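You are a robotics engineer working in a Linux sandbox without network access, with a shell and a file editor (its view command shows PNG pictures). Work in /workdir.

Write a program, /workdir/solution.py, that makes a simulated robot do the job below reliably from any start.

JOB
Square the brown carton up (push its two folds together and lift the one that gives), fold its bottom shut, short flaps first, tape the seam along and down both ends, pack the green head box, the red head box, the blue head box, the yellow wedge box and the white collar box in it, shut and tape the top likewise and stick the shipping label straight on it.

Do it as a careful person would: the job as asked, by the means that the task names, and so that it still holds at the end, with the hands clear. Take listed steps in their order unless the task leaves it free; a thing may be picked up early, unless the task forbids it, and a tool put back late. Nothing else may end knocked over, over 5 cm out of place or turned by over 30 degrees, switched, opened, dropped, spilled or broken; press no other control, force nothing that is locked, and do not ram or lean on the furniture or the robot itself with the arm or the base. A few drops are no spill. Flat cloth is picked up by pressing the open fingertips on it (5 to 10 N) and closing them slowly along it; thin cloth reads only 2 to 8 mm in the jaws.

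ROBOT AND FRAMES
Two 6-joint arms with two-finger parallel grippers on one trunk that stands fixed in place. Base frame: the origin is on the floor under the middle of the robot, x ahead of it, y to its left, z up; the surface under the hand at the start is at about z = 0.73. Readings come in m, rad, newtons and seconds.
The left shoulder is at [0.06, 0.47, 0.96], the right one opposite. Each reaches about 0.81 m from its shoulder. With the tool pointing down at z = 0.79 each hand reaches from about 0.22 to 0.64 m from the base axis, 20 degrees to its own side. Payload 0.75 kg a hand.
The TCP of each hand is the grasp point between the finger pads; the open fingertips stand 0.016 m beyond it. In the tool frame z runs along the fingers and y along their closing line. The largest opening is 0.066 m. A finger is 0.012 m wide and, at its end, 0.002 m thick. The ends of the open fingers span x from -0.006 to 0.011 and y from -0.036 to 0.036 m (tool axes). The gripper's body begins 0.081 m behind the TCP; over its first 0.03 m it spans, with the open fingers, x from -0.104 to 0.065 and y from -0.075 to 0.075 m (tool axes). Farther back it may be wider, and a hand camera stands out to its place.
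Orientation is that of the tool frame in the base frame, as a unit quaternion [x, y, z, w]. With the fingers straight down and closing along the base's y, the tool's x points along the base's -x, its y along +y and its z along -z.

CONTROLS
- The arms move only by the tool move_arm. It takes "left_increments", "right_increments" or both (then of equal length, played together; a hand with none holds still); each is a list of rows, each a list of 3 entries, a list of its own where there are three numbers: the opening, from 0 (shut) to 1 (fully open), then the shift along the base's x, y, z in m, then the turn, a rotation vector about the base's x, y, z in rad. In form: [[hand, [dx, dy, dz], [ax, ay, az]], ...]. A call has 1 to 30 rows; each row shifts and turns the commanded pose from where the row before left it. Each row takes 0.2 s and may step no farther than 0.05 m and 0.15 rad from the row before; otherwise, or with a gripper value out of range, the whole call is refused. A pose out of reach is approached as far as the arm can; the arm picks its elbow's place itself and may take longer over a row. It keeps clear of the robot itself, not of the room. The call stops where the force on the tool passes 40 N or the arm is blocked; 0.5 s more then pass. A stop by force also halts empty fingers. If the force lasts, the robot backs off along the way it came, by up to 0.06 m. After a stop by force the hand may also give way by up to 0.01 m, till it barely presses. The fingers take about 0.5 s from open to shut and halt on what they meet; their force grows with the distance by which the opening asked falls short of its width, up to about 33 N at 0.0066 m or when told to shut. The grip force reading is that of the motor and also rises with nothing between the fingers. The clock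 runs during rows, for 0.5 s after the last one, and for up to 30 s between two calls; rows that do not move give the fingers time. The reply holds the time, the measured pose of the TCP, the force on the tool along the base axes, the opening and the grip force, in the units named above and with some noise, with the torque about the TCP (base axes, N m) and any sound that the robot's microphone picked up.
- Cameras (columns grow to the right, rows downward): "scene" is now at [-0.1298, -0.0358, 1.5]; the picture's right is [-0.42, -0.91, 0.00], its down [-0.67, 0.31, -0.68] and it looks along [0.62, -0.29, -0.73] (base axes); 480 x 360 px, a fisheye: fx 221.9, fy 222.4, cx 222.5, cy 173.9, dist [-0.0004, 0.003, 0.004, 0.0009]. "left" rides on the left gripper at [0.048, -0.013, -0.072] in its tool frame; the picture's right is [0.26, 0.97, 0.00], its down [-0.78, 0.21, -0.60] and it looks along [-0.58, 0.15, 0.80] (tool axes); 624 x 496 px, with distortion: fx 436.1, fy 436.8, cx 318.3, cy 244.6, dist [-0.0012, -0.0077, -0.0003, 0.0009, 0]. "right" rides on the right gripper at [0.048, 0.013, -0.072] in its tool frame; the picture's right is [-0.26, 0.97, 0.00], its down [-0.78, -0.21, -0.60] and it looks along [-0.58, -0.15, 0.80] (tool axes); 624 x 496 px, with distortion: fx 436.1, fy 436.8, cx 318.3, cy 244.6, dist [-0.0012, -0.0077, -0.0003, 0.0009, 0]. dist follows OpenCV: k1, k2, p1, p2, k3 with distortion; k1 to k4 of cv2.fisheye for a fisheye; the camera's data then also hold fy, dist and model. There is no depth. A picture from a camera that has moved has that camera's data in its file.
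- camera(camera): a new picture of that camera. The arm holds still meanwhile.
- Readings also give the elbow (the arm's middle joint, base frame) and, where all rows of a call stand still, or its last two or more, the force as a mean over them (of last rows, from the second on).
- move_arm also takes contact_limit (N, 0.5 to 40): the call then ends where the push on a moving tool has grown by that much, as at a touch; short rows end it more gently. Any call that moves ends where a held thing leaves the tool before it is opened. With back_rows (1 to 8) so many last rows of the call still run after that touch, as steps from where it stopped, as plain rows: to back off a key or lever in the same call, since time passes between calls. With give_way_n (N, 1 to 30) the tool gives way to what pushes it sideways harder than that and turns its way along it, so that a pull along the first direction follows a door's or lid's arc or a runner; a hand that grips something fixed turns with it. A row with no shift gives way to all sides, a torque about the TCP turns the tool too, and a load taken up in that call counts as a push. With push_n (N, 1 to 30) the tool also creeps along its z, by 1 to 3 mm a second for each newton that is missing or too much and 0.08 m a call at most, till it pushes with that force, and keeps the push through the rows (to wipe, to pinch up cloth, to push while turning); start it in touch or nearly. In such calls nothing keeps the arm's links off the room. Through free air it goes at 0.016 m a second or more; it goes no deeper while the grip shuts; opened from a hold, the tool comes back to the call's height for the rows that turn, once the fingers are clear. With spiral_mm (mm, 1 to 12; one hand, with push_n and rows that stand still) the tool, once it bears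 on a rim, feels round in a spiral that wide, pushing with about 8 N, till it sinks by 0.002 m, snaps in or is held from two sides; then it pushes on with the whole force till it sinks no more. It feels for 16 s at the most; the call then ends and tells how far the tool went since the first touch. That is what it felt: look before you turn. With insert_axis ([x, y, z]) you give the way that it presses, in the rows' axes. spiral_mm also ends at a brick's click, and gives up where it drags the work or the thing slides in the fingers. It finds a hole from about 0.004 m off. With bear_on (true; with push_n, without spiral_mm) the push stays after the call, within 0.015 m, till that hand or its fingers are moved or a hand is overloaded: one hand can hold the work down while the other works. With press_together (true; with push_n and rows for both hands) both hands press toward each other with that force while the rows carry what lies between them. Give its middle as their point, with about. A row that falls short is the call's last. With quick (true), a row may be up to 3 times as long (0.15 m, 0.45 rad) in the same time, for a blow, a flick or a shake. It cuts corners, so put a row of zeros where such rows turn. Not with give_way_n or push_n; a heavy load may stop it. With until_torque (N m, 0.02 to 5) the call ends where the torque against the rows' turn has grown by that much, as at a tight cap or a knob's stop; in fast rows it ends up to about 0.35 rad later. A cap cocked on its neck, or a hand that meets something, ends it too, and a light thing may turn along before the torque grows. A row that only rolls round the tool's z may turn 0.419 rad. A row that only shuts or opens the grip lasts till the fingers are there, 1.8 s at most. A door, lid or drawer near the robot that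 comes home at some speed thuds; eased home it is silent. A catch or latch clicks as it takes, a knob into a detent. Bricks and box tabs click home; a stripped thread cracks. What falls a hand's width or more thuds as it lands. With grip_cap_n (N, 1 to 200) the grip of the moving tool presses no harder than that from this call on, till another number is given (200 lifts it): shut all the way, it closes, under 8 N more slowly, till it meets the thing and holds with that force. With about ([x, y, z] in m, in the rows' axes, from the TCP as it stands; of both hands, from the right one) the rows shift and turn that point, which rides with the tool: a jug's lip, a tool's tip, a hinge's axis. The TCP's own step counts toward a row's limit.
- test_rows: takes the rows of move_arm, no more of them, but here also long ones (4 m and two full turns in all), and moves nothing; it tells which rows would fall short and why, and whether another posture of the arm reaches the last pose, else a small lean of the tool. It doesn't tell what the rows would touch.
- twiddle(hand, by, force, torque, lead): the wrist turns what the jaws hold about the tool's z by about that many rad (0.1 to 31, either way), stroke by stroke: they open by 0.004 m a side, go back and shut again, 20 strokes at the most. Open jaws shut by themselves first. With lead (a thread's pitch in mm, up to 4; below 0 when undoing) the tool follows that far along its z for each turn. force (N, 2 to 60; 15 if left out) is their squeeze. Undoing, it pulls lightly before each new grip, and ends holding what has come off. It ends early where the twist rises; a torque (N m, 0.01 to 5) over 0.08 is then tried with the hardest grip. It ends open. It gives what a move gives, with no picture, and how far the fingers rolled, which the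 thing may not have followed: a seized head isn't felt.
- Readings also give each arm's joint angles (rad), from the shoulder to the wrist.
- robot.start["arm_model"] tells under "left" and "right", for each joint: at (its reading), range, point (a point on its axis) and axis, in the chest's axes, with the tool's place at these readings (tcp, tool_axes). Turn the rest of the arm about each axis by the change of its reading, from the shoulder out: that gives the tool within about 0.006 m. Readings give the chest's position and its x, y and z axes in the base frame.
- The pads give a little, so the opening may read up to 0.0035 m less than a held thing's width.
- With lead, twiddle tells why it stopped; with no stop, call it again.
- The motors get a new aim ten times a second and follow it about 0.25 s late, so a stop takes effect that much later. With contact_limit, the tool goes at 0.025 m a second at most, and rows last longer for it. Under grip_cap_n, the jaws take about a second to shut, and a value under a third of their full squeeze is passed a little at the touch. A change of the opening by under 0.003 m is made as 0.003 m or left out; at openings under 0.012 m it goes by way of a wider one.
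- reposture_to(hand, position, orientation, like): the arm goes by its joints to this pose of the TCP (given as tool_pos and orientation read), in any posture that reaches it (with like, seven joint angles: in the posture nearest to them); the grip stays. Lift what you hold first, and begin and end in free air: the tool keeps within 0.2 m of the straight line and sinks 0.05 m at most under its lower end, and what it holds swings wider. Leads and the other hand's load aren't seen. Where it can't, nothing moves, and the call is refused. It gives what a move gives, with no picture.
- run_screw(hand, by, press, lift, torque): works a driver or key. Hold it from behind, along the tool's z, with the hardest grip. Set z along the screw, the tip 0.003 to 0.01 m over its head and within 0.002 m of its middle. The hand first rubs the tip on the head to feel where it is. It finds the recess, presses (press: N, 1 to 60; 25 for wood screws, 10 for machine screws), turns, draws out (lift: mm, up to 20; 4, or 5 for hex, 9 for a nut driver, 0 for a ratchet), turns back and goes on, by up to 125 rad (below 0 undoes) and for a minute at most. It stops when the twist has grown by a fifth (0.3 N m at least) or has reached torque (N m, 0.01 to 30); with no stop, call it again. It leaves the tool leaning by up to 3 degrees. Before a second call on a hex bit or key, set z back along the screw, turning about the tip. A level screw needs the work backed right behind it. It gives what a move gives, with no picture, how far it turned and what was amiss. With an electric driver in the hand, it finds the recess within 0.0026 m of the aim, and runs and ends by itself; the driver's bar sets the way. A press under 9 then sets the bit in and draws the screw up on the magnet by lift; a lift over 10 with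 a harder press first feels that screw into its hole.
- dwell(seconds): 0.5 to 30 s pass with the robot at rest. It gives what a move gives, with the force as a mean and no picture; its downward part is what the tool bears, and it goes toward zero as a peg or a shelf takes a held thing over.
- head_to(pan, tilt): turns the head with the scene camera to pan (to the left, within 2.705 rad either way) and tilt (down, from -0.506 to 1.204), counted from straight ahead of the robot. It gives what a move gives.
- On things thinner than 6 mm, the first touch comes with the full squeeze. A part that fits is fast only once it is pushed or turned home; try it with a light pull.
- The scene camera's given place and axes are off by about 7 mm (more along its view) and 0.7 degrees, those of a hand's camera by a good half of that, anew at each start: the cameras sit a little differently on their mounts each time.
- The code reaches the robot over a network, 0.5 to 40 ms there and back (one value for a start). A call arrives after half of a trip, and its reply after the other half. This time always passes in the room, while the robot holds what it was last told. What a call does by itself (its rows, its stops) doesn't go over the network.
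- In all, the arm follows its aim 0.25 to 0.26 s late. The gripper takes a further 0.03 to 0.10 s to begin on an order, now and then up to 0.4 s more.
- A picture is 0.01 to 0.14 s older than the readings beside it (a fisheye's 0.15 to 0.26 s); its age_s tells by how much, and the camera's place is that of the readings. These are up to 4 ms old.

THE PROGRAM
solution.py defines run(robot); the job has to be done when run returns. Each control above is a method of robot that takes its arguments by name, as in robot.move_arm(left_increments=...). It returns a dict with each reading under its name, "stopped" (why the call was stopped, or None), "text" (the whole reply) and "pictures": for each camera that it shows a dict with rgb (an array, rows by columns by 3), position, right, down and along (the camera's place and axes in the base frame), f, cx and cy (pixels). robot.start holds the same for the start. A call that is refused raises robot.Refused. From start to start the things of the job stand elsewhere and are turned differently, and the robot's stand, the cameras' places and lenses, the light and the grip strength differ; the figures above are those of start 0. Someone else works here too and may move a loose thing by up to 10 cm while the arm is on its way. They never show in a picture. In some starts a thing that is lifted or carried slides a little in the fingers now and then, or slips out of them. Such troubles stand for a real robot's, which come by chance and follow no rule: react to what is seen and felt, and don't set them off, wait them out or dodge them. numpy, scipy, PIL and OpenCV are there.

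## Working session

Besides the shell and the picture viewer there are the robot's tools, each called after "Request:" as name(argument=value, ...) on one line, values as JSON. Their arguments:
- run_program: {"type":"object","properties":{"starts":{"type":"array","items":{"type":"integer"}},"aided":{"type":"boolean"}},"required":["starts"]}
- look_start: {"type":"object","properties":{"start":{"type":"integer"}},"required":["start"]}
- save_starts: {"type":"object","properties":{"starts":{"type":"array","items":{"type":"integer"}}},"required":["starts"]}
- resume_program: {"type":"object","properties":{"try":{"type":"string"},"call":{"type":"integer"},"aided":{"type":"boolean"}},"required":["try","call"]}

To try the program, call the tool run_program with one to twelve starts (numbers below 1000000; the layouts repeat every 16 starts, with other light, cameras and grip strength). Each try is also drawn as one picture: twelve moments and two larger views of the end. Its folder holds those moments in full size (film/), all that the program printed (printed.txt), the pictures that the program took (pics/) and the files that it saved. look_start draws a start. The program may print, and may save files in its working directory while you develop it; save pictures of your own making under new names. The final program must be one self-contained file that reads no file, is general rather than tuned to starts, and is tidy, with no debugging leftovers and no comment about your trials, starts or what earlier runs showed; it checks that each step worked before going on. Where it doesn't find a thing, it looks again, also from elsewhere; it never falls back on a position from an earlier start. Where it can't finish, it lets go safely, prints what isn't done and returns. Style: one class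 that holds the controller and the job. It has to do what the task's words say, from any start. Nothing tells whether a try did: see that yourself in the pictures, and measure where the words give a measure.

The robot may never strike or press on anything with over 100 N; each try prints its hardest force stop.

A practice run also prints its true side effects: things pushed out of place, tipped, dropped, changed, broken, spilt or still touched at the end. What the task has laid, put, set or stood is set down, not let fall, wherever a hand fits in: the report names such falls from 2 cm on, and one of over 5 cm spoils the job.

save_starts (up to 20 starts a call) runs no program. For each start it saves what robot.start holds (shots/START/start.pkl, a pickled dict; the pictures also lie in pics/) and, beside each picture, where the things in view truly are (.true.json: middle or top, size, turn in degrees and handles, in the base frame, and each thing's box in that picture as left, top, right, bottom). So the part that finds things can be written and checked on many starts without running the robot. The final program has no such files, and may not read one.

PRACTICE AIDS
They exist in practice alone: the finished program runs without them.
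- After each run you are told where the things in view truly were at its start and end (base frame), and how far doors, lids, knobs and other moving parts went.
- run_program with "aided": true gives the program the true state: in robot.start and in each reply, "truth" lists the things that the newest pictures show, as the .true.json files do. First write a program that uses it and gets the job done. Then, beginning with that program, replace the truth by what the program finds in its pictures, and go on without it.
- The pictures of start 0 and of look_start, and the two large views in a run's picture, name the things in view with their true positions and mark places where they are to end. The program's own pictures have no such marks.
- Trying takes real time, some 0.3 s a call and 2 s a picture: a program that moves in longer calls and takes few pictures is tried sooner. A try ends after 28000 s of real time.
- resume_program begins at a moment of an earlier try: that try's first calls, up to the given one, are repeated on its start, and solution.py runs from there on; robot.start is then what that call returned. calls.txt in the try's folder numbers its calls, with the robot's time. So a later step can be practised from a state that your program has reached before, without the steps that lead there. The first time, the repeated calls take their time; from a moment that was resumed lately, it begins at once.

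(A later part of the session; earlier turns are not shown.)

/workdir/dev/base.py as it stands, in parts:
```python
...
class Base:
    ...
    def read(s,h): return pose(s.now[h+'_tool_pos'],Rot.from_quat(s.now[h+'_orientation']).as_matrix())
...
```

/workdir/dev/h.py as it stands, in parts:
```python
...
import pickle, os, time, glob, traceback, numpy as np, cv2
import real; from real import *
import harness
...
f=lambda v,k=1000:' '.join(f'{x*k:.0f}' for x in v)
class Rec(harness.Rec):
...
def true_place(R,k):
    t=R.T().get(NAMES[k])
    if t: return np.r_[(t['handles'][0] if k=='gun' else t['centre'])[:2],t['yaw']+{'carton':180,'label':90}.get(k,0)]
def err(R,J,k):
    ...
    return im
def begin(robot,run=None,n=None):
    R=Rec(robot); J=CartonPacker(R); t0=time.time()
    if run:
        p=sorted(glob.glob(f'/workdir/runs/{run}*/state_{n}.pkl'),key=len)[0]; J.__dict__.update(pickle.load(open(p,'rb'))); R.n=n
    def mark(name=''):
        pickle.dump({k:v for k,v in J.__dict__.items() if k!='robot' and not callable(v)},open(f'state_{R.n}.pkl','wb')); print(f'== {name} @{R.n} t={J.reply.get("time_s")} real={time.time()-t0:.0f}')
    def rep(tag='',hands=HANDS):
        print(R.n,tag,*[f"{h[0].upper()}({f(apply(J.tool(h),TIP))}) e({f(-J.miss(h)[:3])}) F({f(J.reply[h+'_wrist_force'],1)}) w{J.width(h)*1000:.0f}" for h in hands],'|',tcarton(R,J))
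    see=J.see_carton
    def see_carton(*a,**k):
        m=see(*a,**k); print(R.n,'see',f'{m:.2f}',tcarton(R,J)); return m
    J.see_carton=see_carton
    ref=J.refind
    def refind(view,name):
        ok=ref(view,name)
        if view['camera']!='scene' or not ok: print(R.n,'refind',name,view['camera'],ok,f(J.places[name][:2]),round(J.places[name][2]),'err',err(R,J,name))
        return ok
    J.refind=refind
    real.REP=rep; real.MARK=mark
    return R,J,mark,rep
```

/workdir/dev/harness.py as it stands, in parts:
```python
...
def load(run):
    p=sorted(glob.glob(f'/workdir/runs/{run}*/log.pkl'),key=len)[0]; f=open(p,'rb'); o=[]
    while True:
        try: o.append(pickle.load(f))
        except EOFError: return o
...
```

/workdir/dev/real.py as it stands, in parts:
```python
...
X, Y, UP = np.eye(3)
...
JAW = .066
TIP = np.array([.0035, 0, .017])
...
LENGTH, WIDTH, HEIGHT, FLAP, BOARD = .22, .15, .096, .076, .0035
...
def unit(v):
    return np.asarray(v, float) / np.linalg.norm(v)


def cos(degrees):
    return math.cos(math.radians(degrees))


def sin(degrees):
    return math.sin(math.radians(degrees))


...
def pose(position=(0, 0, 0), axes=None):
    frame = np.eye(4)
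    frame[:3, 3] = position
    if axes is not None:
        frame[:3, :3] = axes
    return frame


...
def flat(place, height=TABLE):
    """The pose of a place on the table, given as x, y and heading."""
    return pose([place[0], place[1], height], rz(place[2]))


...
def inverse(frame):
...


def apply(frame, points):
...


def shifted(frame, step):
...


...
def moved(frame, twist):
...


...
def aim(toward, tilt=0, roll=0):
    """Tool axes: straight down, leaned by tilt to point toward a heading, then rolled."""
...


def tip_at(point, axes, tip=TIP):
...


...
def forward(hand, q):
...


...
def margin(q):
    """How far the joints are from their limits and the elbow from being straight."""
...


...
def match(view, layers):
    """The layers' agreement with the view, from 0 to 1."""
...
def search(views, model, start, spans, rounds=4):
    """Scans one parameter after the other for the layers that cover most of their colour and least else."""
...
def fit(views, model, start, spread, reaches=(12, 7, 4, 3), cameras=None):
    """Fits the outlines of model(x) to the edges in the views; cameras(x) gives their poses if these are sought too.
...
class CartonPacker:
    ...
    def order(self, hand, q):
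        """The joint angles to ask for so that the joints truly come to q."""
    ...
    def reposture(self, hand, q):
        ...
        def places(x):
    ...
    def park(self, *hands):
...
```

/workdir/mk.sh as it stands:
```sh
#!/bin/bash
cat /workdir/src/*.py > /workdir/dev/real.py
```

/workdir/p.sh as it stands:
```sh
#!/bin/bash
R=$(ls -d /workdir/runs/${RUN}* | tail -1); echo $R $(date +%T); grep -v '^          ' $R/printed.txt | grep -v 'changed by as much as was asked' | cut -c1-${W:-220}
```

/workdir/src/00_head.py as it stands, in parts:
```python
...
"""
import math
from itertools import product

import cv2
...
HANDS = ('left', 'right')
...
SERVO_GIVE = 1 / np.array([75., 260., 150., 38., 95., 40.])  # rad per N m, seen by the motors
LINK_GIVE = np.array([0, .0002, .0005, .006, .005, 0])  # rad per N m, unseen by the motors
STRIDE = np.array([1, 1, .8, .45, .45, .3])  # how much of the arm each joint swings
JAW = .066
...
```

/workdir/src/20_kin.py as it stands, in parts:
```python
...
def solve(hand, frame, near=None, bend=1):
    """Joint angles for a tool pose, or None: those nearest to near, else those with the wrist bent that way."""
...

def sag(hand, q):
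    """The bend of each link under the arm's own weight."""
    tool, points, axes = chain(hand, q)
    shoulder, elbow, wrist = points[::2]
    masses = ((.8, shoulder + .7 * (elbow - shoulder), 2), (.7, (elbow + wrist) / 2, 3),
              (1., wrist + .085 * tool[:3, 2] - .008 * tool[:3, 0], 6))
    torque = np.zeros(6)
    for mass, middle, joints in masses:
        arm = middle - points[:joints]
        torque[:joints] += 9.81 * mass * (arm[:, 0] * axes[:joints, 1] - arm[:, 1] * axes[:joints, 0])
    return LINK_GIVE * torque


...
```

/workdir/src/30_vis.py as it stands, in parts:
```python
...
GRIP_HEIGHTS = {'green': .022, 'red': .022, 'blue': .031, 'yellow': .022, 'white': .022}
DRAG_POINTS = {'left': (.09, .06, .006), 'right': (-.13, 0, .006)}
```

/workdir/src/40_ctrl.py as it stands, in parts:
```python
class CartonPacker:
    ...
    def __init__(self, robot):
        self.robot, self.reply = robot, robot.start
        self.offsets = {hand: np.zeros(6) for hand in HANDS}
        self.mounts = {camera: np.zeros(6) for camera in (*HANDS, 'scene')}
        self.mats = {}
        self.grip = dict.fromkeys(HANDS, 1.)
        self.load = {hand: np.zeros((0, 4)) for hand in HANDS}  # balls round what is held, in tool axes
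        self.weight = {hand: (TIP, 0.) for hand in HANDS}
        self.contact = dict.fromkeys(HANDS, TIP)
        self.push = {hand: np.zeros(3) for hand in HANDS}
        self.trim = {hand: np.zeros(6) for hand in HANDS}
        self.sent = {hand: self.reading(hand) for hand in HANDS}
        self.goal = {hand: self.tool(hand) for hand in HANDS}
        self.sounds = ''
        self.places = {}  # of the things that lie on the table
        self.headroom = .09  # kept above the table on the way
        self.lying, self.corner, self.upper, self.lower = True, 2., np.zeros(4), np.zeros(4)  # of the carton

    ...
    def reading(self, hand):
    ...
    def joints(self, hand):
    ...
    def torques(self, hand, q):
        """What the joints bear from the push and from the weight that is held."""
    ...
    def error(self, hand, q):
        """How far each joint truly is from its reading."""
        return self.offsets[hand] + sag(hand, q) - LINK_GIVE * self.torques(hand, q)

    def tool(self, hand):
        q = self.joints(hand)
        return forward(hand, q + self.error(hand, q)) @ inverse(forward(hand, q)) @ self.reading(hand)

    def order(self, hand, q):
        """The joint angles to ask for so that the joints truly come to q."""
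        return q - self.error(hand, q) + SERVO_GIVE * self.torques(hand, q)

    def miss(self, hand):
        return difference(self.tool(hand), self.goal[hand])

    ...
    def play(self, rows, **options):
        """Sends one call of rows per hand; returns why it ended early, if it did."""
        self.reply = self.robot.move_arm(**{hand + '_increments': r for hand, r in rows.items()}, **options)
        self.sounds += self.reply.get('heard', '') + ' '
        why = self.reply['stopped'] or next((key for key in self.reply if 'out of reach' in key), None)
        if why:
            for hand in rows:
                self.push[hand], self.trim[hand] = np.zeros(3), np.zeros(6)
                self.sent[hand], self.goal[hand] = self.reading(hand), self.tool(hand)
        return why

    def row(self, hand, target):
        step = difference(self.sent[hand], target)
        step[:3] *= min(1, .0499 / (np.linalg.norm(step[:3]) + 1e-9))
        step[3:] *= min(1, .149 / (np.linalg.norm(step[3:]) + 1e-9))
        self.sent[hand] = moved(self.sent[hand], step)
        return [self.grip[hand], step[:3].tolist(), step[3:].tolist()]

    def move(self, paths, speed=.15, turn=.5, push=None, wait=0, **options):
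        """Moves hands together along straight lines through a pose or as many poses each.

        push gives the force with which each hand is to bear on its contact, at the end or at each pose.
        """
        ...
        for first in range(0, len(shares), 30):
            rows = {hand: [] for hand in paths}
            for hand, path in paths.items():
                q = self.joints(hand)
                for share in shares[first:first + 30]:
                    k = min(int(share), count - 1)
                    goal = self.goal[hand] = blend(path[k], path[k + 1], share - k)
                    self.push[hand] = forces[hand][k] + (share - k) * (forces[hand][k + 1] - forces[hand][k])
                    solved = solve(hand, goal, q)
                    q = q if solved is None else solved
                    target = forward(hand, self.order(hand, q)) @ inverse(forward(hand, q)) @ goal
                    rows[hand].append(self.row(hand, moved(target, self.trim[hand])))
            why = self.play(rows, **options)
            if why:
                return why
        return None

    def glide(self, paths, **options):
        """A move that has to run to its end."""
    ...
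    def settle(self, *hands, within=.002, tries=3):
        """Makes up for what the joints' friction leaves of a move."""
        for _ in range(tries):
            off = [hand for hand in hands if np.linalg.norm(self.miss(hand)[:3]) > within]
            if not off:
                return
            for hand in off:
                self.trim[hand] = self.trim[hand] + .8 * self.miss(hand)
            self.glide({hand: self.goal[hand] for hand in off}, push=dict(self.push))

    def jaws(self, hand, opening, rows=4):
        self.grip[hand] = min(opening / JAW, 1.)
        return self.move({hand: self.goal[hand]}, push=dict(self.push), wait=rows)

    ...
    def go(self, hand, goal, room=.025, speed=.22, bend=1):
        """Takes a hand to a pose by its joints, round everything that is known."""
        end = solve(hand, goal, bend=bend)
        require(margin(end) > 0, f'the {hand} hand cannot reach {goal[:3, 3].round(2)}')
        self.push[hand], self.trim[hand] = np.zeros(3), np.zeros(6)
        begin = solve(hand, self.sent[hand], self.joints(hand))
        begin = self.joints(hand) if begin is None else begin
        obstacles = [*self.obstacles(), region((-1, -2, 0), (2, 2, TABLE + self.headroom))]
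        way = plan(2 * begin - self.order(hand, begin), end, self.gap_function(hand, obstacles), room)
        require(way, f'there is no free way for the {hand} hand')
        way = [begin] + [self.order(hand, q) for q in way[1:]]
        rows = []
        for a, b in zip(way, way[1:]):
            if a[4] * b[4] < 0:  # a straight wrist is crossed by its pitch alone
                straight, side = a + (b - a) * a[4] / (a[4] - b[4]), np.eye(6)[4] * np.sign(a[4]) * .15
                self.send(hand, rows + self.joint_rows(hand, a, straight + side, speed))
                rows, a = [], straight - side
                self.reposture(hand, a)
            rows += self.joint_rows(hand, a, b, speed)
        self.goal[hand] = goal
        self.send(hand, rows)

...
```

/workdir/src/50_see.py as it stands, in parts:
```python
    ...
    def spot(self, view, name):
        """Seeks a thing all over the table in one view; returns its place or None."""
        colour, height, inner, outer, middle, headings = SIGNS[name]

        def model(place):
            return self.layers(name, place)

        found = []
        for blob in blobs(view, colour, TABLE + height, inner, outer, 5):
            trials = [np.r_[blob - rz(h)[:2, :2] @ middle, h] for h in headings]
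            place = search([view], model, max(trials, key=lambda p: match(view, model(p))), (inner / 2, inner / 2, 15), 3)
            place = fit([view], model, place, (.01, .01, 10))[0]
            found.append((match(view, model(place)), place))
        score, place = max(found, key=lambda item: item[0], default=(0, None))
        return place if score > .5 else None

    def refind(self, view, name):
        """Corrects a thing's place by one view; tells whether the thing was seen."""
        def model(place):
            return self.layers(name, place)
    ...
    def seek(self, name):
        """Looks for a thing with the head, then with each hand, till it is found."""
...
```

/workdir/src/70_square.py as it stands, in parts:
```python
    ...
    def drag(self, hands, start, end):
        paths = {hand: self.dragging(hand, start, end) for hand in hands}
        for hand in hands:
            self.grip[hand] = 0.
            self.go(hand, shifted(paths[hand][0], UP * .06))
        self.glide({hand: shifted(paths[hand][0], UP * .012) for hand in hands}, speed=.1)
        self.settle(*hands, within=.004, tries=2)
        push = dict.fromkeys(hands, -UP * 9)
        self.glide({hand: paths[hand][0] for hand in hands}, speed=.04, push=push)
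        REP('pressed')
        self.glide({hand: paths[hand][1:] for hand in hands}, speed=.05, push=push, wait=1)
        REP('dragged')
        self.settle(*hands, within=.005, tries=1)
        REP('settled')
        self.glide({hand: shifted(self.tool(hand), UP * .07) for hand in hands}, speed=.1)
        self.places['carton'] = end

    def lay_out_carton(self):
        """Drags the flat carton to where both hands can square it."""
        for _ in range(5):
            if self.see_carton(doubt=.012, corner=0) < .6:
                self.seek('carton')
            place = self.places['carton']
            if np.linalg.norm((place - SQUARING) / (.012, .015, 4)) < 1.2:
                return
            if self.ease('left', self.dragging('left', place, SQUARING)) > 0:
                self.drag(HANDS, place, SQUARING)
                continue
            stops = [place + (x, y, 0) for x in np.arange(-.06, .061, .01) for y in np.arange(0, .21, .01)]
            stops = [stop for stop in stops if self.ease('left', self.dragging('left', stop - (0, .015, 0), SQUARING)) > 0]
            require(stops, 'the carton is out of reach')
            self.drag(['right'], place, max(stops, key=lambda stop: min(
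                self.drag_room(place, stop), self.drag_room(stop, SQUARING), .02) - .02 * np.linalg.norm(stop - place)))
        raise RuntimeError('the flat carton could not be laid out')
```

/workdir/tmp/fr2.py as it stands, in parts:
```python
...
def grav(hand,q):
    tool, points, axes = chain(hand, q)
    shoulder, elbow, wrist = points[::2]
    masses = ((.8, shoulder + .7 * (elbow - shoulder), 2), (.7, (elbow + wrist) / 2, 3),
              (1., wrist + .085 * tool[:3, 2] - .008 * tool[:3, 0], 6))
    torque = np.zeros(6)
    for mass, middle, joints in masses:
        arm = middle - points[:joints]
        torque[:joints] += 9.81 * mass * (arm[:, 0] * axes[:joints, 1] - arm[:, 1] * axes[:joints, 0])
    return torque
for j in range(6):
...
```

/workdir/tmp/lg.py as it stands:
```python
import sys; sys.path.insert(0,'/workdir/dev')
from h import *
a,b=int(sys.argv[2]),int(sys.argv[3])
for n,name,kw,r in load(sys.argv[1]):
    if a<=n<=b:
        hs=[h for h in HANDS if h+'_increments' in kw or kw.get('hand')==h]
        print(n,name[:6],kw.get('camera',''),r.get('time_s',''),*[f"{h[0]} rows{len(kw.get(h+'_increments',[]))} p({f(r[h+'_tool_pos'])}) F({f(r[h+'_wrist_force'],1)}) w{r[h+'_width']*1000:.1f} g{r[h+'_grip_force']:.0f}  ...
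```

```bash
cd /workdir; cat > tmp/ed.py <<'E'
def edit(p,*pairs):
    p='/workdir/src/'+p; s=open(p).read()
    for a,b in zip(pairs[::2],pairs[1::2]):
        assert s.count(a)==1,(p,s.count(a),a)
        s=s.replace(a,b)
    open(p,'w').write(s)
E
cat > tmp/e1.py <<'E'
from ed import edit
edit('00_head.py',"STRIDE =","""DROOP = np.array([0, .0027, .0028, .01, .01, 0])  # rad per N m of the arm's own weight
STICTION = np.array([.003, .003, .002, .003, .003, .004])  # rad
LOADED_STICTION = np.array([0, .0009, .0015, 0, 0, 0])  # rad per N m of the arm's own weight
STRIDE =""","import math\n","import math\nimport re\n")
edit('20_kin.py','''def sag(hand, q):
    """The bend of each link under the arm's own weight."""''','''def gravity(hand, q):
    """The torque of the arm's own weight on each joint."""''',"return LINK_GIVE * torque","return torque")
edit('40_ctrl.py',"self.offsets[hand] + sag(hand, q) - LINK_GIVE * self.torques(hand, q)","self.offsets[hand] + LINK_GIVE * (gravity(hand, q) - self.torques(hand, q))",
"""        return q - self.error(hand, q) + SERVO_GIVE * self.torques(hand, q)
""","""        weight = gravity(hand, q)
        friction = (STICTION + LOADED_STICTION * np.abs(weight)) * self.drift[hand]
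        return q - self.error(hand, q) + SERVO_GIVE * self.torques(hand, q) - DROOP * weight + friction

    def note_turn(self, hand, turn):
        self.drift[hand] = np.clip(self.drift[hand] + turn / .004, -1, 1)
""",
"        self.sent = {","""        self.drift = {hand: np.zeros(6) for hand in HANDS}  # the way each joint turned last, from -1 to 1
        self.sent = {""",
"""                q = self.joints(hand)
                for share in shares[first:first + 30]:""","""                q = self.posture(hand, self.goal[hand])
                for share in shares[first:first + 30]:""",
"""                    solved = solve(hand, goal, q)
                    q = q if solved is None else solved
""","""                    q, before = self.posture(hand, goal, q), q
                    self.note_turn(hand, q - before)
""",
"    def miss(self, hand):","""    def posture(self, hand, frame, near=None):
        near = self.joints(hand) if near is None else near
        q = solve(hand, frame, near)
        return near if q is None else q

    def miss(self, hand):""",
"""                self.trim[hand] = self.trim[hand] + .8 * self.miss(hand)
""","""                self.note_turn(hand, self.posture(hand, self.goal[hand]) - self.posture(hand, self.tool(hand)))
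                self.trim[hand] = self.trim[hand] + .75 * self.miss(hand)
""",
"""        begin = solve(hand, self.sent[hand], self.joints(hand))
        begin = self.joints(hand) if begin is None else begin
""","""        begin = self.posture(hand, self.sent[hand])
""",
"        way = [begin] + [self.order","""        self.note_turn(hand, way[-1] - way[-2])
        way = [begin] + [self.order""",
"    def jaws(self",'''    def touch(self, hand, step, force=4):
        """Moves slowly by a step at the most, till the hand meets something; returns where its contact then is."""
        met = self.move({hand: shifted(self.goal[hand], step)}, speed=.02, contact_limit=force)
        return apply(self.tool(hand), self.contact[hand]) if met else None

    def jaws(self''',
"""        if why:
            for hand in rows:
                self.push[hand], self.trim[hand] = np.zeros(3), np.zeros(6)
                self.sent[hand], self.goal[hand] = self.reading(hand), self.tool(hand)
        return why
""","""        if why:
            for hand in rows:
                self.sent[hand] = self.anchor(hand, rows[hand], why)
                self.push[hand], self.trim[hand], self.goal[hand] = np.zeros(3), np.zeros(6), self.tool(hand)
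        return why

    def anchor(self, hand, rows, why):
        \"\"\"The commanded pose after a call that ended early.\"\"\"
        if "row's line" not in why:
            return self.reading(hand)
        last, frame = int(re.search(r'row (\\d+)', why)[1]), self.sent[hand]
        for _, shift, turn in rows[:last - 1:-1]:
            frame = moved(frame, -np.r_[shift, turn])
        line = unit(rows[last - 1][1])
        return shifted(frame, line * (line @ (self.reading(hand) - frame)[:3, 3]))
""")
E
cd tmp; python3 e1.py; cd ..; python3 - <<'E'
import sys; sys.path.insert(0,'/workdir/dev')
from h import *
for run in ('017','007'):
  for n,name,kw,r in load(run):
    if 'contact_limit' in kw: print(n,r['text'][:400]); print(np.array([x[1] for x in (kw.get('left_increments') or kw.get('right_increments'))])*1000); break
E
```

```text
5 time_s: 8.1
left_tool_pos: [0.3591, -0.0129, 0.7443]
left_orientation: [-0.003, 0.976, -0.22, -0.001]
left_wrist_force: [0.8, -1.2, 2.5]
left_torque: [-0.02, 0.07, -0.02]
left_width: 0.0
left_grip_force: 23.4
left_joint angles: [0.925, 0.848, 0.0, 1.405, 0.489, 0.581, 0.56]
left_elbow: [0.2191, 0.259, 1.114]
right_tool_pos: [0.3636, -0.4189, 0.7588]
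right_orientation: [0.052, 0.973, 0.227, -0.001]
[[ 0.004 -0.005 -3.758]
 [ 0.004 -0.005 -3.758]
 [ 0.004 -0.005 -3.758]
 [ 0.004 -0.004 -3.758]
 [ 0.004 -0.004 -3.758]
 [ 0.003 -0.004 -3.758]
 [ 0.003 -0.004 -3.758]
 [ 0.003 -0.004 -3.758]]
25 time_s: 29.9
left_tool_pos: [0.3563, -0.0067, 0.7477]
left_orientation: [0.695, 0.697, -0.129, 0.123]
left_wrist_force: [0.8, -2.2, 2.1]
left_torque: [0.12, -0.11, 0.07]
left_width: 0.0657
left_grip_force: 0.1
left_joint angles: [0.939, 0.845, 0.0, 1.368, 0.349, 0.67, -0.876]
left_elbow: [0.216, 0.2571, 1.115]
right_tool_pos: [0.3597, -0.43, 0.7614]
right_orientation: [-0.639, 0.705, 0.224, 0.212]
[[ 0.005 -0.004 -3.579]
 [ 0.005 -0.004 -3.579]
 [ 0.005 -0.004 -3.579]
 [ 0.005 -0.004 -3.579]
 [ 0.005 -0.004 -3.579]
 [ 0.005 -0.004 -3.579]
 [ 0.005 -0.004 -3.579]]
```

```bash
cd /workdir; cat > tmp/e1.py <<'E'
from ed import edit
edit('40_ctrl.py','''    def touch(self, hand, step, force=4):
        """Moves slowly by a step at the most, till the hand meets something; returns where its contact then is."""
        met = self.move({hand: shifted(self.goal[hand], step)}, speed=.02, contact_limit=force)
        return apply(self.tool(hand), self.contact[hand]) if met else None
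''','''    def touch(self, hand, expected, way=-UP, doubt=.007, force=4):
        """Moves slowly on till the hand meets something near a pose; returns by how much it went beyond that pose."""
        for _ in range(3):
            met = self.move({hand: shifted(expected, way * (doubt + .012))}, speed=.02, contact_limit=force)
            beyond = way @ (self.tool(hand) - expected)[:3, 3]
            if not met or beyond > -doubt:
                break
        return np.clip(beyond, -doubt, doubt)
''')
edit('70_square.py','''        self.glide({hand: shifted(paths[hand][0], UP * .012) for hand in hands}, speed=.1)
        self.settle(*hands, within=.004, tries=2)
        push = dict.fromkeys(hands, -UP * 9)
        self.glide({hand: paths[hand][0] for hand in hands}, speed=.04, push=push)
        REP('pressed')
        self.glide({hand: paths[hand][1:] for hand in hands}, speed=.05, push=push, wait=1)
        REP('dragged')
        self.settle(*hands, within=.005, tries=1)
        REP('settled')
''','''        self.glide({hand: shifted(paths[hand][0], UP * .014) for hand in hands}, speed=.1)
        for hand in hands:
            lower = self.touch(hand, paths[hand][0])
            paths[hand] = [shifted(frame, -UP * lower) for frame in paths[hand]]
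        push = dict.fromkeys(hands, -UP * 9)
        if not self.move({hand: paths[hand][0] for hand in hands}, speed=.04, push=push):
            REP('pressed')
            self.move({hand: paths[hand][1:] for hand in hands}, speed=.05, push=push, wait=1)
        REP('dragged')
        end = end + np.r_[np.mean([self.tool(hand) - paths[hand][-1] for hand in hands], axis=0)[:2, 3], 0]
''')
edit('30_vis.py',"(.09, .06, .006), 'right': (-.13, 0, .006)","(.09, .06, .008), 'right': (-.12, 0, .0115)")
s=open('/workdir/src/70_square.py').read()
s+='''
    def open_up(self):
        """Pushes the folds together, lifts the right one and bends the carton past square, so that it stays open."""
        base, finger = flat(self.places['carton']), TIP + Y * JAW / 2
        along = base[:3, 0]

        def stop(tilt, out=0., lift=0.):
            return base @ tip_at((LENGTH / 2 + .003 + out, 0, lift), aim(180, tilt, -90))

        def fork(corner, lift, out=0.):
            """One finger behind the right fold, and the other's tip over the upper wall."""
            x = JAW - out - LENGTH / 2 - WIDTH * cos(corner) - BOARD * sin(corner)
            return base @ tip_at((x, 0, 2 * BOARD + WIDTH * sin(corner) + lift), aim(0, 11, 90), finger)

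        start, tilt = self.corner, 25 if self.corner < 30 else 48
        self.grip = {'left': 0., 'right': 1.}
        self.contact['right'] = TIP - Y * JAW / 2 - UP * .01
        self.go('left', stop(tilt, .02, .06))
        self.go('right', fork(start, .06, .02))
        self.glide({'left': stop(tilt, .012, .014), 'right': fork(start, .014, .012)}, speed=.1)
        floor = -self.touch('left', stop(tilt, .012))
        level = -self.touch('right', fork(start, 0, .012)) if start < 10 else 0.
        REP(f'touched {floor*1000:.1f} {level*1000:.1f}')
        self.glide({'left': stop(tilt, .012, floor), 'right': fork(start, level + .003, .012)})
        self.settle('right', within=.0015, tries=2)
        REP('ready')
        for corner, force in ((start, 12), (2, 24), (5, 24), (9, 24), (14, 22), (22, 19), (32, 15), (45, 12), (50, 10),
                              (65, 8), (80, 7), (95, 7)):
            if corner >= start:
                self.glide({'left': stop(25 if max(corner, start + 16) < 46 else 48, 0, floor),
                            'right': fork(corner, level + .003)}, speed=.04, turn=.3,
                           push={'left': -along * force - UP * 5, 'right': along * force})
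                REP(corner)
        self.glide({'right': fork(97, level)}, speed=.04, push={'right': along * 4 - UP * 10})
        self.glide({'left': [stop(48, .05, .01), stop(48, .12, .1)]})
        REP('left gone')
        corners = np.arange(100, 136, 5)
        self.glide({'right': [fork(corner, level) for corner in corners]}, speed=.05,
                   push={'right': along * 3 - UP * 8})
        REP('135')
        self.move({'right': fork(137, level)}, push={'right': along * 9 - UP * 21}, wait=5)
        REP('max')
        self.glide({'right': [fork(corner, level + .002) for corner in range(135, 89, -5)] + [fork(90, .05, .01)]},
                   speed=.06)
        self.contact['right'], self.corner = TIP, 80.
        self.glide({'right': fork(90, .09, .15)})

    def square(self):
        for _ in range(4):
            if self.corner < 10:
                self.lay_out_carton()
            self.open_up()
            if self.see_carton(corner=25) < .6:
                self.park()
                self.see_carton(doubt=.03, corner=70)
            if abs(self.corner - 90) < 12:
                return
        raise RuntimeError('the carton could not be squared')
'''
open('/workdir/src/70_square.py','w').write(s)
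E
cd tmp; python3 e1.py; cd ..; ./mk.sh
cat > dev/x.py <<'E'
from h import *
def run(robot):
    R,J,mark,rep=begin(robot,'056_start4',94)
    J.drift={h:np.zeros(6) for h in HANDS}
    J.square(); mark('square')
E
cat solution.py; ls dev; sed -n 1,60p dev/dry.py
```

```text
import sys; sys.dont_write_bytecode=True; sys.path.insert(0,'/workdir/dev')
def run(robot):
    import shutil,traceback; shutil.copy('/workdir/dev/x.py','x.py')
    import x
    try: x.run(robot)
    except Exception as e: print('FAILED',repr(e)[:300],[f'{f.name}:{f.lineno}' for f in traceback.extract_tb(e.__traceback__)][1:])
    finally: print(' '*1500+'.')
base.py
dry.py
h.py
harness.py
job.py
lay.py
plot.py
real.py
stub.py
vis.py
x.py
"""ideal-kinematics stand-in for the robot: python3 dev/dry.py  (uses the restore(...) in x.py)"""
import sys,re,os,copy; sys.dont_write_bytecode=True; sys.path.insert(0,'/workdir/dev')
from base import *
import harness
class Dry:
    class Refused(Exception): pass
    def __init__(s,run,n):
        import pickle,glob
        st=pickle.load(open(glob.glob(f'/workdir/runs/{run}*/state_{n}.pkl')[0],'rb')); s.state=dict(st['now']); s.cmd=dict(st['sent']); s.pics={}
        for k,name,kw,r in harness.load(run):
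            if k<=n:
                s.pics.update(r.get('pictures') or {})
                if 'truth' in r: s.state['truth']=r['truth']
        s.start=s.state
    def q(s,h): return np.delete(np.array(s.state[h+'_joint angles']),2)
    def put(s,h,T,q):
        s.state=dict(s.state); s.cmd[h]=T; s.state[h+'_tool_pos']=T[:3,3]; s.state[h+'_orientation']=Rot.from_matrix(T[:3,:3]).as_quat(); s.state[h+'_joint angles']=np.insert(q,2,0); s.state['stopped']=None; s.state['text']=''
    def move_arm(s,**kw):
        for h in HANDS:
            for i,(g,d,a) in enumerate(kw.get(h+'_increments',[])):
                assert np.linalg.norm(d)<=.05 and np.linalg.norm(a)<=.15,(d,a)
                T=pose(s.cmd[h][:3,3]+d,expm(a)@s.cmd[h][:3,:3]); q0=s.q(h); q=ik(h,T,q0,np.sign(q0[4]))
                assert margin(q)>0,('DRY out of reach',h,i,T[:3,3],None if q is None else np.degrees(q).round())
                if np.abs(q-q0).max()>.6: print('DRY jump',h,np.degrees(q0).round(),np.degrees(q).round())
                s.put(h,T,q); s.state[h+'_width']=g*.066
        return s.state
    def reposture_to(s,hand,position,orientation,like):
        T=pose(position,Rot.from_quat(orientation).as_matrix()); s.put(hand,T,ik(hand,T,np.delete(like,2))); return s.state
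    def camera(s,camera): return dict(s.state,text='',pictures={camera:dict(s.pics.get(camera) or dict(position=np.zeros(3),right=[1,0,0],down=[0,1,0],along=[0,0,1]))})
    def dwell(s,**kw): return s.state
    def head_to(s,**kw): return s.state
if __name__=='__main__':
    run,n=re.search(r"restore\(J,'(\w+)',(\d+)\)",open('/workdir/dev/x.py').read()).groups()
    os.makedirs('/tmp/dry',exist_ok=True); os.chdir('/tmp/dry'); import x,io,contextlib
    b=io.StringIO()
    try:
        with contextlib.redirect_stdout(b): x.run(Dry(run,int(n)))
        print('dry ok')
    finally: print('\n'.join(l for l in b.getvalue().split('\n') if 'DRY' in l or l.startswith('#') or len(sys.argv)>1))
```

```bash
cd /workdir; cat > dev/dr.py <<'E'
"""ideal-kinematics stand-in: python3 dev/dr.py [v]"""
import sys,re,os,io,contextlib; sys.dont_write_bytecode=True; sys.path.insert(0,'/workdir/dev')
import h; from h import *
class Dry:
    class Refused(Exception): pass
    def __init__(s): s.start=s.state=pickle.load(open('/workdir/shots/0/start.pkl','rb')); s.worst={}; s.t=0
    def bind(s,J): s.J=J; s.state=dict(J.reply); s.cmd=dict(J.sent); s.state.pop('truth',None)
    def q(s,h): return np.delete(np.array(s.state[h+'_joint angles']),2)
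    def put(s,h,T,q):
        J=s.J; s.state=dict(s.state); s.cmd[h]=T
        q2=q-(J.order(h,q)-q+J.error(h,q)); T=forward(h,q2)@inverse(forward(h,q))@T
        s.state[h+'_tool_pos']=T[:3,3]; s.state[h+'_orientation']=Rotation.from_matrix(T[:3,:3]).as_quat(); s.state[h+'_joint angles']=np.insert(q2,2,0); s.state['stopped']=None; s.state['text']=''; s.state['time_s']=round(s.t)
    def move_arm(s,**kw):
        s.t+=.5+.2*max(len(kw.get(h+'_increments',[])) for h in HANDS)
        where='/'.join(f'{f.name}:{f.lineno}' for f in traceback.extract_stack() if 'real' in f.filename and f.name not in('play','move','glide','send'))
        for h in HANDS:
            for i,(g,d,a) in enumerate(kw.get(h+'_increments',[])):
                assert np.linalg.norm(d)<=.05 and np.linalg.norm(a)<=.15 and 0<=g<=1,(g,d,a)
                T=moved(s.cmd[h],np.r_[d,a]); q0=s.q(h); q=solve(h,T,q0)
                assert q is not None and margin(q)>-.05,('DRY out of reach',where,h,i,T[:3,3],None if q is None else np.degrees(q).round())
                m=min(margin(q),abs(q[4])-.1)
                if m<.1 and m<s.worst.get((where,h),(9,))[0]: s.worst[where,h]=(round(m,2),np.degrees(q).round())
                if np.abs(q-q0).max()>.6: print('DRY jump',where,h,np.degrees(q0).round(),np.degrees(q).round())
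                s.put(h,T,q); s.state[h+'_width']=max(g*.066,getattr(s,'held',{}).get(h,0))
        return s.state
    def reposture_to(s,hand,position,orientation,like):
        T=pose(position,Rotation.from_quat(orientation).as_matrix()); s.put(hand,T,solve(hand,T,np.delete(like,2))); return s.state
    def dwell(s,**kw): s.t+=kw['seconds']; return s.state
    def head_to(s,**kw): return s.state
if __name__=='__main__':
    os.makedirs('/tmp/dry',exist_ok=True); os.chdir('/tmp/dry'); h.DRY=True; import x
    D=Dry(); b=io.StringIO()
    try:
        with contextlib.redirect_stdout(b): x.run(D)
        print('dry ok',D.t)
    finally:
        print('\n'.join(l for l in b.getvalue().split('\n') if 'DRY' in l or l.startswith('#') or len(sys.argv)>1))
        for k,v in D.worst.items(): print('tight',*k,*v)
E
python3 - <<'E'
p='/workdir/dev/h.py'; s=open(p).read()
s=s.replace("def begin(","DRY=False\ndef begin(")
s=s.replace("    real.REP=rep;","""    if DRY:
        robot.bind(J); J.see_carton=lambda *a,**k:1.; J.look=lambda c:None; J.refind=lambda v,n:True
        def touch(hand,expected,*a,**k): J.glide({hand:expected}); return 0.
        J.touch=touch
    real.REP=rep;""")
open(p,'w').write(s)
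E
sed -i 's/    J.square(); mark/    if "Dry" in str(robot): J.places["carton"]=SQUARING\n    J.square(); mark/' dev/x.py; python3 dev/dr.py
```

```text
dry ok 40.4
/workdir/dev/harness.py:73: RuntimeWarning: Mean of empty slice.
  A=np.array(A); B=np.array(B); U,_,V=np.linalg.svd((B-B.mean(0)).T@(A-A.mean(0))); Rm=U@np.diag([1,1,np.linalg.det(U@V)])@V
numpy/_core/_methods.py:144: RuntimeWarning: invalid value encountered in scalar divide
  ret = ret.dtype.type(ret / rcount)
```

```bash
cd /workdir; sed -i 's/^import real; from real import \*/import warnings; warnings.filterwarnings("ignore")\nimport real; from real import */' dev/h.py; head -5 dev/h.py
```

```text
"""development harness for the real program"""
import pickle, os, time, glob, traceback, numpy as np, cv2
import warnings; warnings.filterwarnings("ignore")
import real; from real import *
import harness
```

Request:
resume_program(try="056_start4", call=94, aided=true)

```text
start 4: the program ran to its end; ended at 208 s after 35 calls; force stops 0; side effects: none; picture: runs/057_start4/film.png
truly, at the start (base frame, m): brown carton middle [0.398, -0.289, 0.732], turned -117.0 degrees; green head box middle [0.53, 0.081, 0.745], turned -59.0 degrees; brown carton inside top [0.361, -0.27, 0.808], turned -117.0 degrees; red head box middle [0.414, 0.121, 0.746], turned -84.0 degrees; blue head box middle [0.274, -0.026, 0.747], turned 46.0 degrees; yellow wedge box middle [0.453, -0.068, 0.745], turned 75.0 degrees; white collar box middle [0.43, 0.236, 0.744], turned 114.0 degrees; shipping label middle [0.58, -0.177, 0.805], turned -99.0 degrees; brown carton left wall middle [0.414, -0.258, 0.738], turned to 2.0 degrees (shut 90.0, open 0.0); brown carton left bottom flap middle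 [0.341, -0.22, 0.738], turned to 0.0 degrees (shut 90.0, open 0.0); brown carton front bottom flap middle [0.321, -0.25, 0.732], turned to 0.0 degrees (shut 90.0, open 0.0); brown carton left top flap middle [0.487, -0.295, 0.738], turned to 0.0 degrees (shut 90.0, open 0.0); brown carton front top flap middle [0.475, -0.328, 0.732], turned to 0.0 degrees (shut 90.0, open 0.0); brown carton back wall middle [0.33, -0.422, 0.741], turned to 178.0 degrees (shut 90.0, open 0.0); brown carton back bottom flap middle [0.253, -0.383, 0.741], turned to 0.0 degrees (shut 90.0, open 0.0); brown carton back top flap middle [0.407, -0.462, 0.741], turned to 0.0 degrees (shut 90.0, open 0.0)
truly, at the end (base frame, m): brown carton middle [0.384, -0.273, 0.732], turned -115.0 degrees; green head box middle [0.532, 0.088, 0.745], turned -60.0 degrees; brown carton inside top [0.346, -0.255, 0.808], turned -115.0 degrees; red head box middle [0.333, 0.188, 0.746], turned -90.0 degrees; blue head box middle [0.256, 0.257, 0.747], turned 60.0 degrees; yellow wedge box middle [0.563, -0.362, 0.745], turned 61.0 degrees; white collar box middle [0.43, 0.236, 0.744], turned 114.0 degrees; shipping label middle [0.58, -0.177, 0.805], turned -99.0 degrees; brown carton left wall middle [0.399, -0.241, 0.738], turned to 2.0 degrees (shut 90.0, open 0.0); brown carton left bottom flap middle [0.325, -0.206, 0.738], turned to 0.0 degrees (shut 90.0, open 0.0); brown carton front bottom flap middle [0.306, -0.236, 0.732], turned to 0.0 degrees (shut 90.0, open 0.0); brown carton left top flap middle [0.473, -0.277, 0.738], turned to 0.0 degrees (shut 90.0, open 0.0); brown carton front top flap middle [0.462, -0.31, 0.732], turned to 0.0 degrees (shut 90.0, open 0.0); brown carton back wall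 middle [0.319, -0.408, 0.741], turned to 178.0 degrees (shut 90.0, open 0.0); brown carton back bottom flap middle [0.241, -0.371, 0.741], turned to 0.0 degrees (shut 90.0, open 0.0); brown carton back top flap middle [0.397, -0.446, 0.741], turned to 0.0 degrees (shut 90.0, open 0.0)
truly, parts that move: brown carton left wall turns from 90 (shut) to 0 (open) degrees: 2 at the start, 2 to 2 on the way, 2 at the end; brown carton left bottom flap turns from 90 (shut) to 0 (open) degrees: 0 at the start, 0 to 0 on the way, 0 at the end; brown carton front bottom flap turns from 90 (shut) to 0 (open) degrees: 0 at the start, 0 to 0 on the way, 0 at the end; brown carton left top flap turns from 90 (shut) to 0 (open) degrees: 0 at the start, 0 to 0 on the way, 0 at the end; brown carton front top flap turns from 90 (shut) to 0 (open) degrees: 0 at the start, 0 to 0 on the way, 0 at the end; brown carton back wall turns from 90 (shut) to 0 (open) degrees: 178 at the start, 178 to 178 on the way, 178 at the end; brown carton back bottom flap turns from 90 (shut) to 0 (open) degrees: 0 at the start, 0 to 0 on the way, 0 at the end; brown carton back top flap turns from 90 (shut) to 0 (open) degrees: 0 at the start, 0 to 0 on the way, 0 at the end
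 68 -0 h-1) est c2 [0 0 0 0]
116 see 0.68 true(354 -341 736 h64 c2 t0) b[0 ? 0 0] err(36 89 -0 h-1) est c2 [0 0 0 0]
120 pressed L(295 548 1027) e(-1 -2 -6) F(0 -0 -0) w59 R(375 -293 743) e(4 -0 1) F(3 2 -2) w0 | true(353 -342 736 h64 c2 t0) t[0 ? 0 0] err(37 89 -0 h-1) est c2 [0 0 0 0]
121 dragged L(295 548 1027) e(-1 -2 -6) F(-0 -0 -0) w59 R(364 -253 744) e(4 -0 2) F(-1 -1 2) w0 | true(353 -342 736 h64 c2 t0) t[0 ? 0 0] err(37 89 -0 h-1) est c2 [0 0 0 0]
123 see 0.64 true(353 -342 736 h64 c2 t0) t[0 ? 0 0] err(45 104 -0 h-1) est c2 [0 0 0 0]
127 pressed L(295 548 1027) e(-1 -2 -6) F(0 -0 0) w59 R(385 -275 742) e(8 2 1) F(3 1 -2) w0 | true(353 -342 736 h64 c2 t0) t[0 ? 0 0] err(45 104 -0 h-1) est c2 [0 0 0 0]
128 dragged L(295 548 1027) e(-1 -2 -6) F(1 1 0) w59 R(356 -254 742) e(9 4 1) F(2 2 -2) w0 | true(351 -341 736 h64 c2 t0) t[0 ? 0 0] err(47 103 -0 h-2) est c2 [0 0 0 0]
FAILED RuntimeError('the flat carton could not be laid out') ['run:6', 'square:1229', 'lay_out_carton:1178']
                                                                                                                                                                                                                                                                                                                                                                                                                                                                                                                                                                                                                                                                                                                                                                                                                                                                                                                                                                                                                                                                                                                                                                                                                                                                                                                                                                                                                                                          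                                                                                                  .
```

```bash
cd /workdir; RUN=057 ./p.sh; python3 tmp/lg.py 057_start4 94 112 | cut -c1-200
```

```text
/workdir/runs/057_start4 13:59:15
95 see 0.95 true(364 -356 736 h63 c2 t0) b[0 ? ? ?] err(-8 1 -0 h-1) est c2 [0 0 0 0]
99 pressed L(295 548 1027) e(-1 -2 -6) F(-0 0 -1) w59 R(335 -396 744) e(0 -1 0) F(1 -1 8) w0 | true(364 -356 737 h63 c2 t0) b[0 ? 0 0] err(-8 1 -1 h-1) est c2 [0 0 0 0]
100 dragged L(295 548 1027) e(-1 -2 -6) F(-0 0 0) w59 R(314 -279 744) e(-1 -4 -0) F(-2 -2 1) w0 | true(363 -350 736 h62 c2 t0) b[0 ? 0 0] err(-7 -5 -0 h-0) est c2 [0 0 0 0]
102 see 0.65 true(363 -350 736 h62 c2 t0) b[0 ? 0 0] err(15 77 -0 h10) est c2 [0 0 0 0]
106 pressed L(295 548 1027) e(-1 -2 -6) F(-0 -0 -1) w59 R(368 -318 744) e(3 -2 1) F(3 1 1) w0 | true(362 -351 736 h62 c2 t0) b[0 ? 0 0] err(16 78 -0 h10) est c2 [0 0 0 0]
107 dragged L(295 548 1027) e(-1 -2 -6) F(-0 -1 -1) w59 R(346 -288 744) e(1 -2 0) F(2 0 -2) w0 | true(355 -341 736 h64 c2 t0) t[0 ? 0 0] err(23 68 -0 h9) est c2 [0 0 0 0]
109 see 0.74 true(355 -341 736 h64 c2 t0) t[0 ? 0 0] err(25 68 -0 h-1) est c2 [0 0 0 0]
113 pressed L(295 548 1027) e(-1 -2 -6) F(0 -0 0) w59 R(364 -312 744) e(4 1 1) F(2 1 -2) w0 | true(354 -341 736 h64 c2 t0) b[0 ? 0 0] err(26 68 -0 h-1) est c2 [0 0 0 0]
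114 dragged L(295 548 1027) e(-1 -2 -6) F(0 -1 0) w59 R(344 -263 744) e(4 -0 1) F(-2 -2 2) w0 | true(354 -341 736 h64 c2 t0) b[0 ? 0 0] err(26 68 -0 h-1) est c2 [0 0 0 0]
116 see 0.68 true(354 -341 736 h64 c2 t0) b[0 ? 0 0] err(36 89 -0 h-1) est c2 [0 0 0 0]
120 pressed L(295 548 1027) e(-1 -2 -6) F(0 -0 -0) w59 R(375 -293 743) e(4 -0 1) F(3 2 -2) w0 | true(353 -342 736 h64 c2 t0) t[0 ? 0 0] err(37 89 -0 h-1) est c2 [0 0 0 0]
121 dragged L(295 548 1027) e(-1 -2 -6) F(-0 -0 -0) w59 R(364 -253 744) e(4 -0 2) F(-1 -1 2) w0 | true(353 -342 736 h64 c2 t0) t[0 ? 0 0] err(37 89 -0 h-1) est c2 [0 0 0 0]
123 see 0.64 true(353 -342 736 h64 c2 t0) t[0 ? 0 0] err(45 104 -0 h-1) est c2 [0 0 0 0]
127 pressed L(295 548 1027) e(-1 -2 -6) F(0 -0 0) w59 R(385 -275 742) e(8 2 1) F(3 1 -2) w0 | true(353 -342 736 h64 c2 t0) t[0 ? 0 0] err(45 104 -0 h-1) est c2 [0 0 0 0]
128 dragged L(295 548 1027) e(-1 -2 -6) F(1 1 0) w59 R(356 -254 742) e(9 4 1) F(2 2 -2) w0 | true(351 -341 736 h64 c2 t0) t[0 ? 0 0] err(47 103 -0 h-2) est c2 [0 0 0 0]
FAILED RuntimeError('the flat carton could not be laid out') ['run:6', 'square:1229', 'lay_out_carton:1178']
95 camera scene   
96 move_a  161.8 r rows11 p(352 -391 815) F(0 0 2) w0.0 g20 q(17 13 126 -4 48 14)  
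97 move_a  162.9 r rows3 p(351 -390 769) F(0 -1 1) w0.0 g19 q(17 21 127 -4 39 15)  
98 move_a  164.5 r rows9 p(351 -390 757) F(0 -1 5) w0.0 g20 q(17 23 127 -4 37 15) stopped in row 6 (right hand): the force on the tool changed 
99 move_a  165.7 r rows3 p(351 -389 757) F(1 -1 8) w0.0 g20 q(17 23 127 -4 37 15)  
100 move_a  169.0 r rows14 p(326 -268 757) F(-2 -2 1) w0.0 g19 q(39 26 120 -4 39 37)  
101 move_a  170.3 r rows4 p(330 -269 830) F(0 1 -3) w0.0 g19 q(39 15 118 -4 52 37)  
102 camera scene   
103 move_a  172.4 r rows2 p(383 -308 821) F(-2 -2 1) w0.0 g20 q(28 18 115 -4 49 26)  
104 move_a  173.5 r rows3 p(382 -307 775) F(0 0 0) w0.0 g20 q(28 25 116 -4 41 26)  
105 move_a  175.5 r rows9 p(382 -307 758) F(0 -1 4) w0.0 g20 q(28 28 116 -4 39 26) stopped in row 7 (right hand): the force on the tool changed 
106 move_a  176.6 r rows3 p(380 -308 758) F(3 1 1) w0.0 g19 q(28 28 116 -4 39 26)  
107 move_a  178.1 r rows5 p(358 -278 757) F(2 0 -2) w0.0 g20 q(34 27 117 -4 39 32)  
108 move_a  179.4 r rows4 p(365 -277 833) F(-1 0 -2) w0.0 g20 q(34 17 114 -5 52 33)  
109 camera scene   
110 move_a  181.4 r rows1 p(381 -302 823) F(0 -0 1) w0.0 g20 q(29 18 115 -4 49 27)  
111 move_a  182.5 r rows3 p(380 -301 777) F(0 1 2) w0.0 g20 q(29 25 116 -4 41 27)  
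112 move_a  184.5 r rows9 p(380 -301 757) F(-0 -0 4) w0.0 g20 q(29 28 116 -4 38 27) stopped in row 8 (right hand): the force on the tool changed 
```

```bash
cd /workdir; cat > tmp/e1.py <<'E'
from ed import edit
edit('50_see.py','''        place = fit([view], model, place, (.01, .01, 10))[0]
        if match(view, model(place)) < .55:
            place = self.spot(view, name)
        if place is not None:
            self.places[name] = place
        return place is not None
''','''        place = fit([view], model, place, (.01, .01, 10))[0]
        score = match(view, model(place))
        if score < .9 and (other := self.spot(view, name)) is not None and match(view, model(other)) > score + .03:
            place, score = other, match(view, model(other))
        if score > .55:
            self.places[name] = place
        return score > .55
''')
edit('70_square.py','''        self.glide({hand: shifted(paths[hand][0], UP * .014) for hand in hands}, speed=.1)
        for hand in hands:
            lower = self.touch(hand, paths[hand][0])
            paths[hand] = [shifted(frame, -UP * lower) for frame in paths[hand]]
        push = dict.fromkeys(hands, -UP * 9)
        if not self.move({hand: paths[hand][0] for hand in hands}, speed=.04, push=push):
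            REP('pressed')
            self.move({hand: paths[hand][1:] for hand in hands}, speed=.05, push=push, wait=1)
        REP('dragged')
        end = end + np.r_[np.mean([self.tool(hand) - paths[hand][-1] for hand in hands], axis=0)[:2, 3], 0]
        self.glide({hand: shifted(self.tool(hand), UP * .07) for hand in hands}, speed=.1)
''','''        self.glide({hand: shifted(paths[hand][0], UP * .006) for hand in hands}, speed=.08)
        self.move({hand: self.goal[hand] for hand in hands}, wait=8, push_n=7)
        REP('pressed'); print(self.reply['text'][-300:], list(self.reply))
        self.move({hand: [shifted(frame, UP * .006) for frame in paths[hand][1:]] for hand in hands}, speed=.04, push_n=7)
        REP('dragged')
        self.glide({hand: shifted(self.goal[hand], UP * .07) for hand in hands}, speed=.1)
        REP('lifted')
        for hand in hands:
            self.reposture(hand, self.posture(hand, self.sent[hand]))
        REP('anchored')
''','''            if self.see_carton(doubt=.012, corner=0) < .6:
                self.seek('carton')
''','''            self.seek('carton')
''')
E
cd tmp; python3 e1.py; cd ..; ./mk.sh; sed -i "s/if view\['camera'\]!='scene' or not ok/if view['camera']!='scene' or not ok or name=='carton'/; s/    if t: return np.r_\[(t\['handles'\]/    if t and k=='carton': print('   ',tcarton(R,R.J))\n&/; s/R=Rec(robot); J=CartonPacker(R);/R=Rec(robot); R.J=J=CartonPacker(R);/" dev/h.py; python3 dev/dr.py
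```

```text
dry ok 40.4
```

Request:
resume_program(try="056_start4", call=94, aided=true)

```text
start 4: the program ran to its end; ended at 215 s after 30 calls; force stops 0; side effects: none; picture: runs/058_start4/film.png
truly, at the start (base frame, m): brown carton middle [0.398, -0.289, 0.732], turned -117.0 degrees; green head box middle [0.53, 0.081, 0.745], turned -59.0 degrees; brown carton inside top [0.361, -0.27, 0.808], turned -117.0 degrees; red head box middle [0.414, 0.121, 0.746], turned -84.0 degrees; blue head box middle [0.274, -0.026, 0.747], turned 46.0 degrees; yellow wedge box middle [0.453, -0.068, 0.745], turned 75.0 degrees; white collar box middle [0.43, 0.236, 0.744], turned 114.0 degrees; shipping label middle [0.58, -0.177, 0.805], turned -99.0 degrees; brown carton left wall middle [0.414, -0.258, 0.738], turned to 2.0 degrees (shut 90.0, open 0.0); brown carton left bottom flap middle [0.341, -0.22, 0.738], turned to 0.0 degrees (shut 90.0, open 0.0); brown carton front bottom flap middle [0.321, -0.25, 0.732], turned to 0.0 degrees (shut 90.0, open 0.0); brown carton left top flap middle [0.487, -0.295, 0.738], turned to 0.0 degrees (shut 90.0, open 0.0); brown carton front top flap middle [0.475, -0.328, 0.732], turned to 0.0 degrees (shut 90.0, open 0.0); brown carton back wall middle [0.33, -0.422, 0.741], turned to 178.0 degrees (shut 90.0, open 0.0); brown carton back bottom flap middle [0.253, -0.383, 0.741], turned to 0.0 degrees (shut 90.0, open 0.0); brown carton back top flap middle [0.407, -0.462, 0.741], turned to 0.0 degrees (shut 90.0, open 0.0)
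truly, at the end (base frame, m): green head box middle [0.532, 0.088, 0.745], turned -60.0 degrees; blue head box middle [0.256, 0.257, 0.747], turned 60.0 degrees; yellow wedge box middle [0.563, -0.362, 0.745], turned 61.0 degrees; white collar box middle [0.43, 0.236, 0.744], turned 114.0 degrees; brown carton back wall middle [0.298, -0.072, 0.741], turned to 178.0 degrees (shut 90.0, open 0.0); brown carton back bottom flap middle [0.305, 0.014, 0.741], turned to 0.0 degrees (shut 90.0, open 0.0); brown carton back top flap middle [0.29, -0.158, 0.741], turned to 0.0 degrees (shut 90.0, open 0.0); brown carton front bottom flap middle [0.454, 0.001, 0.732], turned to 0.1 degrees (shut 90.0, open 0.0); brown carton left wall middle [0.482, -0.088, 0.738], turned to 2.0 degrees (shut 90.0, open 0.0); brown carton front top flap middle [0.44, -0.171, 0.732], turned to 0.1 degrees (shut 90.0, open 0.0); brown carton left bottom flap middle [0.489, -0.005, 0.738], turned to 0.0 degrees (shut 90.0, open 0.0); brown carton left top flap middle [0.475, -0.17, 0.739], turned to -0.5 degrees (shut 90.0, open 0.0); label feeder middle [0.606, -0.181, 0.767], turned -99.0 degrees
truly, parts that move: brown carton left wall turns from 90 (shut) to 0 (open) degrees: 2 at the start, 2 to 2 on the way, 2 at the end; brown carton left bottom flap turns from 90 (shut) to 0 (open) degrees: 0 at the start, 0 to 0 on the way, 0 at the end; brown carton front bottom flap turns from 90 (shut) to 0 (open) degrees: 0 at the start, 0 to 0.1 on the way, 0.1 at the end; brown carton left top flap turns from 90 (shut) to 0 (open) degrees: 0 at the start, -0.7 to 0 on the way, -0.5 at the end; brown carton front top flap turns from 90 (shut) to 0 (open) degrees: 0 at the start, 0 to 0.1 on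 the way, 0.1 at the end; brown carton back wall turns from 90 (shut) to 0 (open) degrees: 178 at the start, 178 to 178 on the way, 178 at the end; brown carton back bottom flap turns from 90 (shut) to 0 (open) degrees: 0 at the start, 0 to 0 on the way, 0 at the end; brown carton back top flap turns from 90 (shut) to 0 (open) degrees: 0 at the start, 0 to 0 on the way, 0 at the end
n about the tool's z of", 'chest position', 'chest axes', 'head pan, tilt', 'truth', 'pictures']
120 dragged L(295 548 1028) e(-1 -2 -5) F(0 0 0) w59 R(343 -59 742) e(6 0 -6) F(-2 -5 6) w0 | true(373 -78 737 h175 c2 t0) t[0 ? ? -0] err(-12 -47 -0 h-158) est c2 [0 0 0 0]
121 lifted L(295 548 1028) e(-1 -2 -5) F(-0 -0 0) w59 R(339 -59 805) e(2 -0 -13) F(0 0 -3) w0 | true(372 -78 737 h175 c2 t0) t[0 ? ? -0] err(-12 -47 -0 h-158) est c2 [0 0 0 0]
122 anchored L(295 548 1028) e(-1 -1 -5) F(1 0 0) w59 R(338 -60 817) e(1 -1 -0) F(-0 0 -3) w0 | true(372 -78 737 h175 c2 t0) t[0 ? ? -0] err(-12 -47 -0 h-158) est c2 [0 0 0 0]
123 refind carton scene True 245 -64 174 err ?
   [124] left hand  SHORT row 27 (row 27: the arm would meet the robot's body; short by 0.035 m and 0.087 rad)
FAILED RuntimeError('the left hand was stopped on its way (left hand out of reach, approached as far as the arm can)') ['run:6', 'square:1228', 'lay_out_carton:1170', 'drag:1149', 'go:797', 'send:814', 'require:562']
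                                                                                                                                                                                                                                                                                                                                                                                                                                                                                                                                                                                                                                                                                                                                                                                                                                                                                                                                                                                                                                                                                                                                                                                                                                                                                                                                                                                                                                                                                                                                                            .
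```

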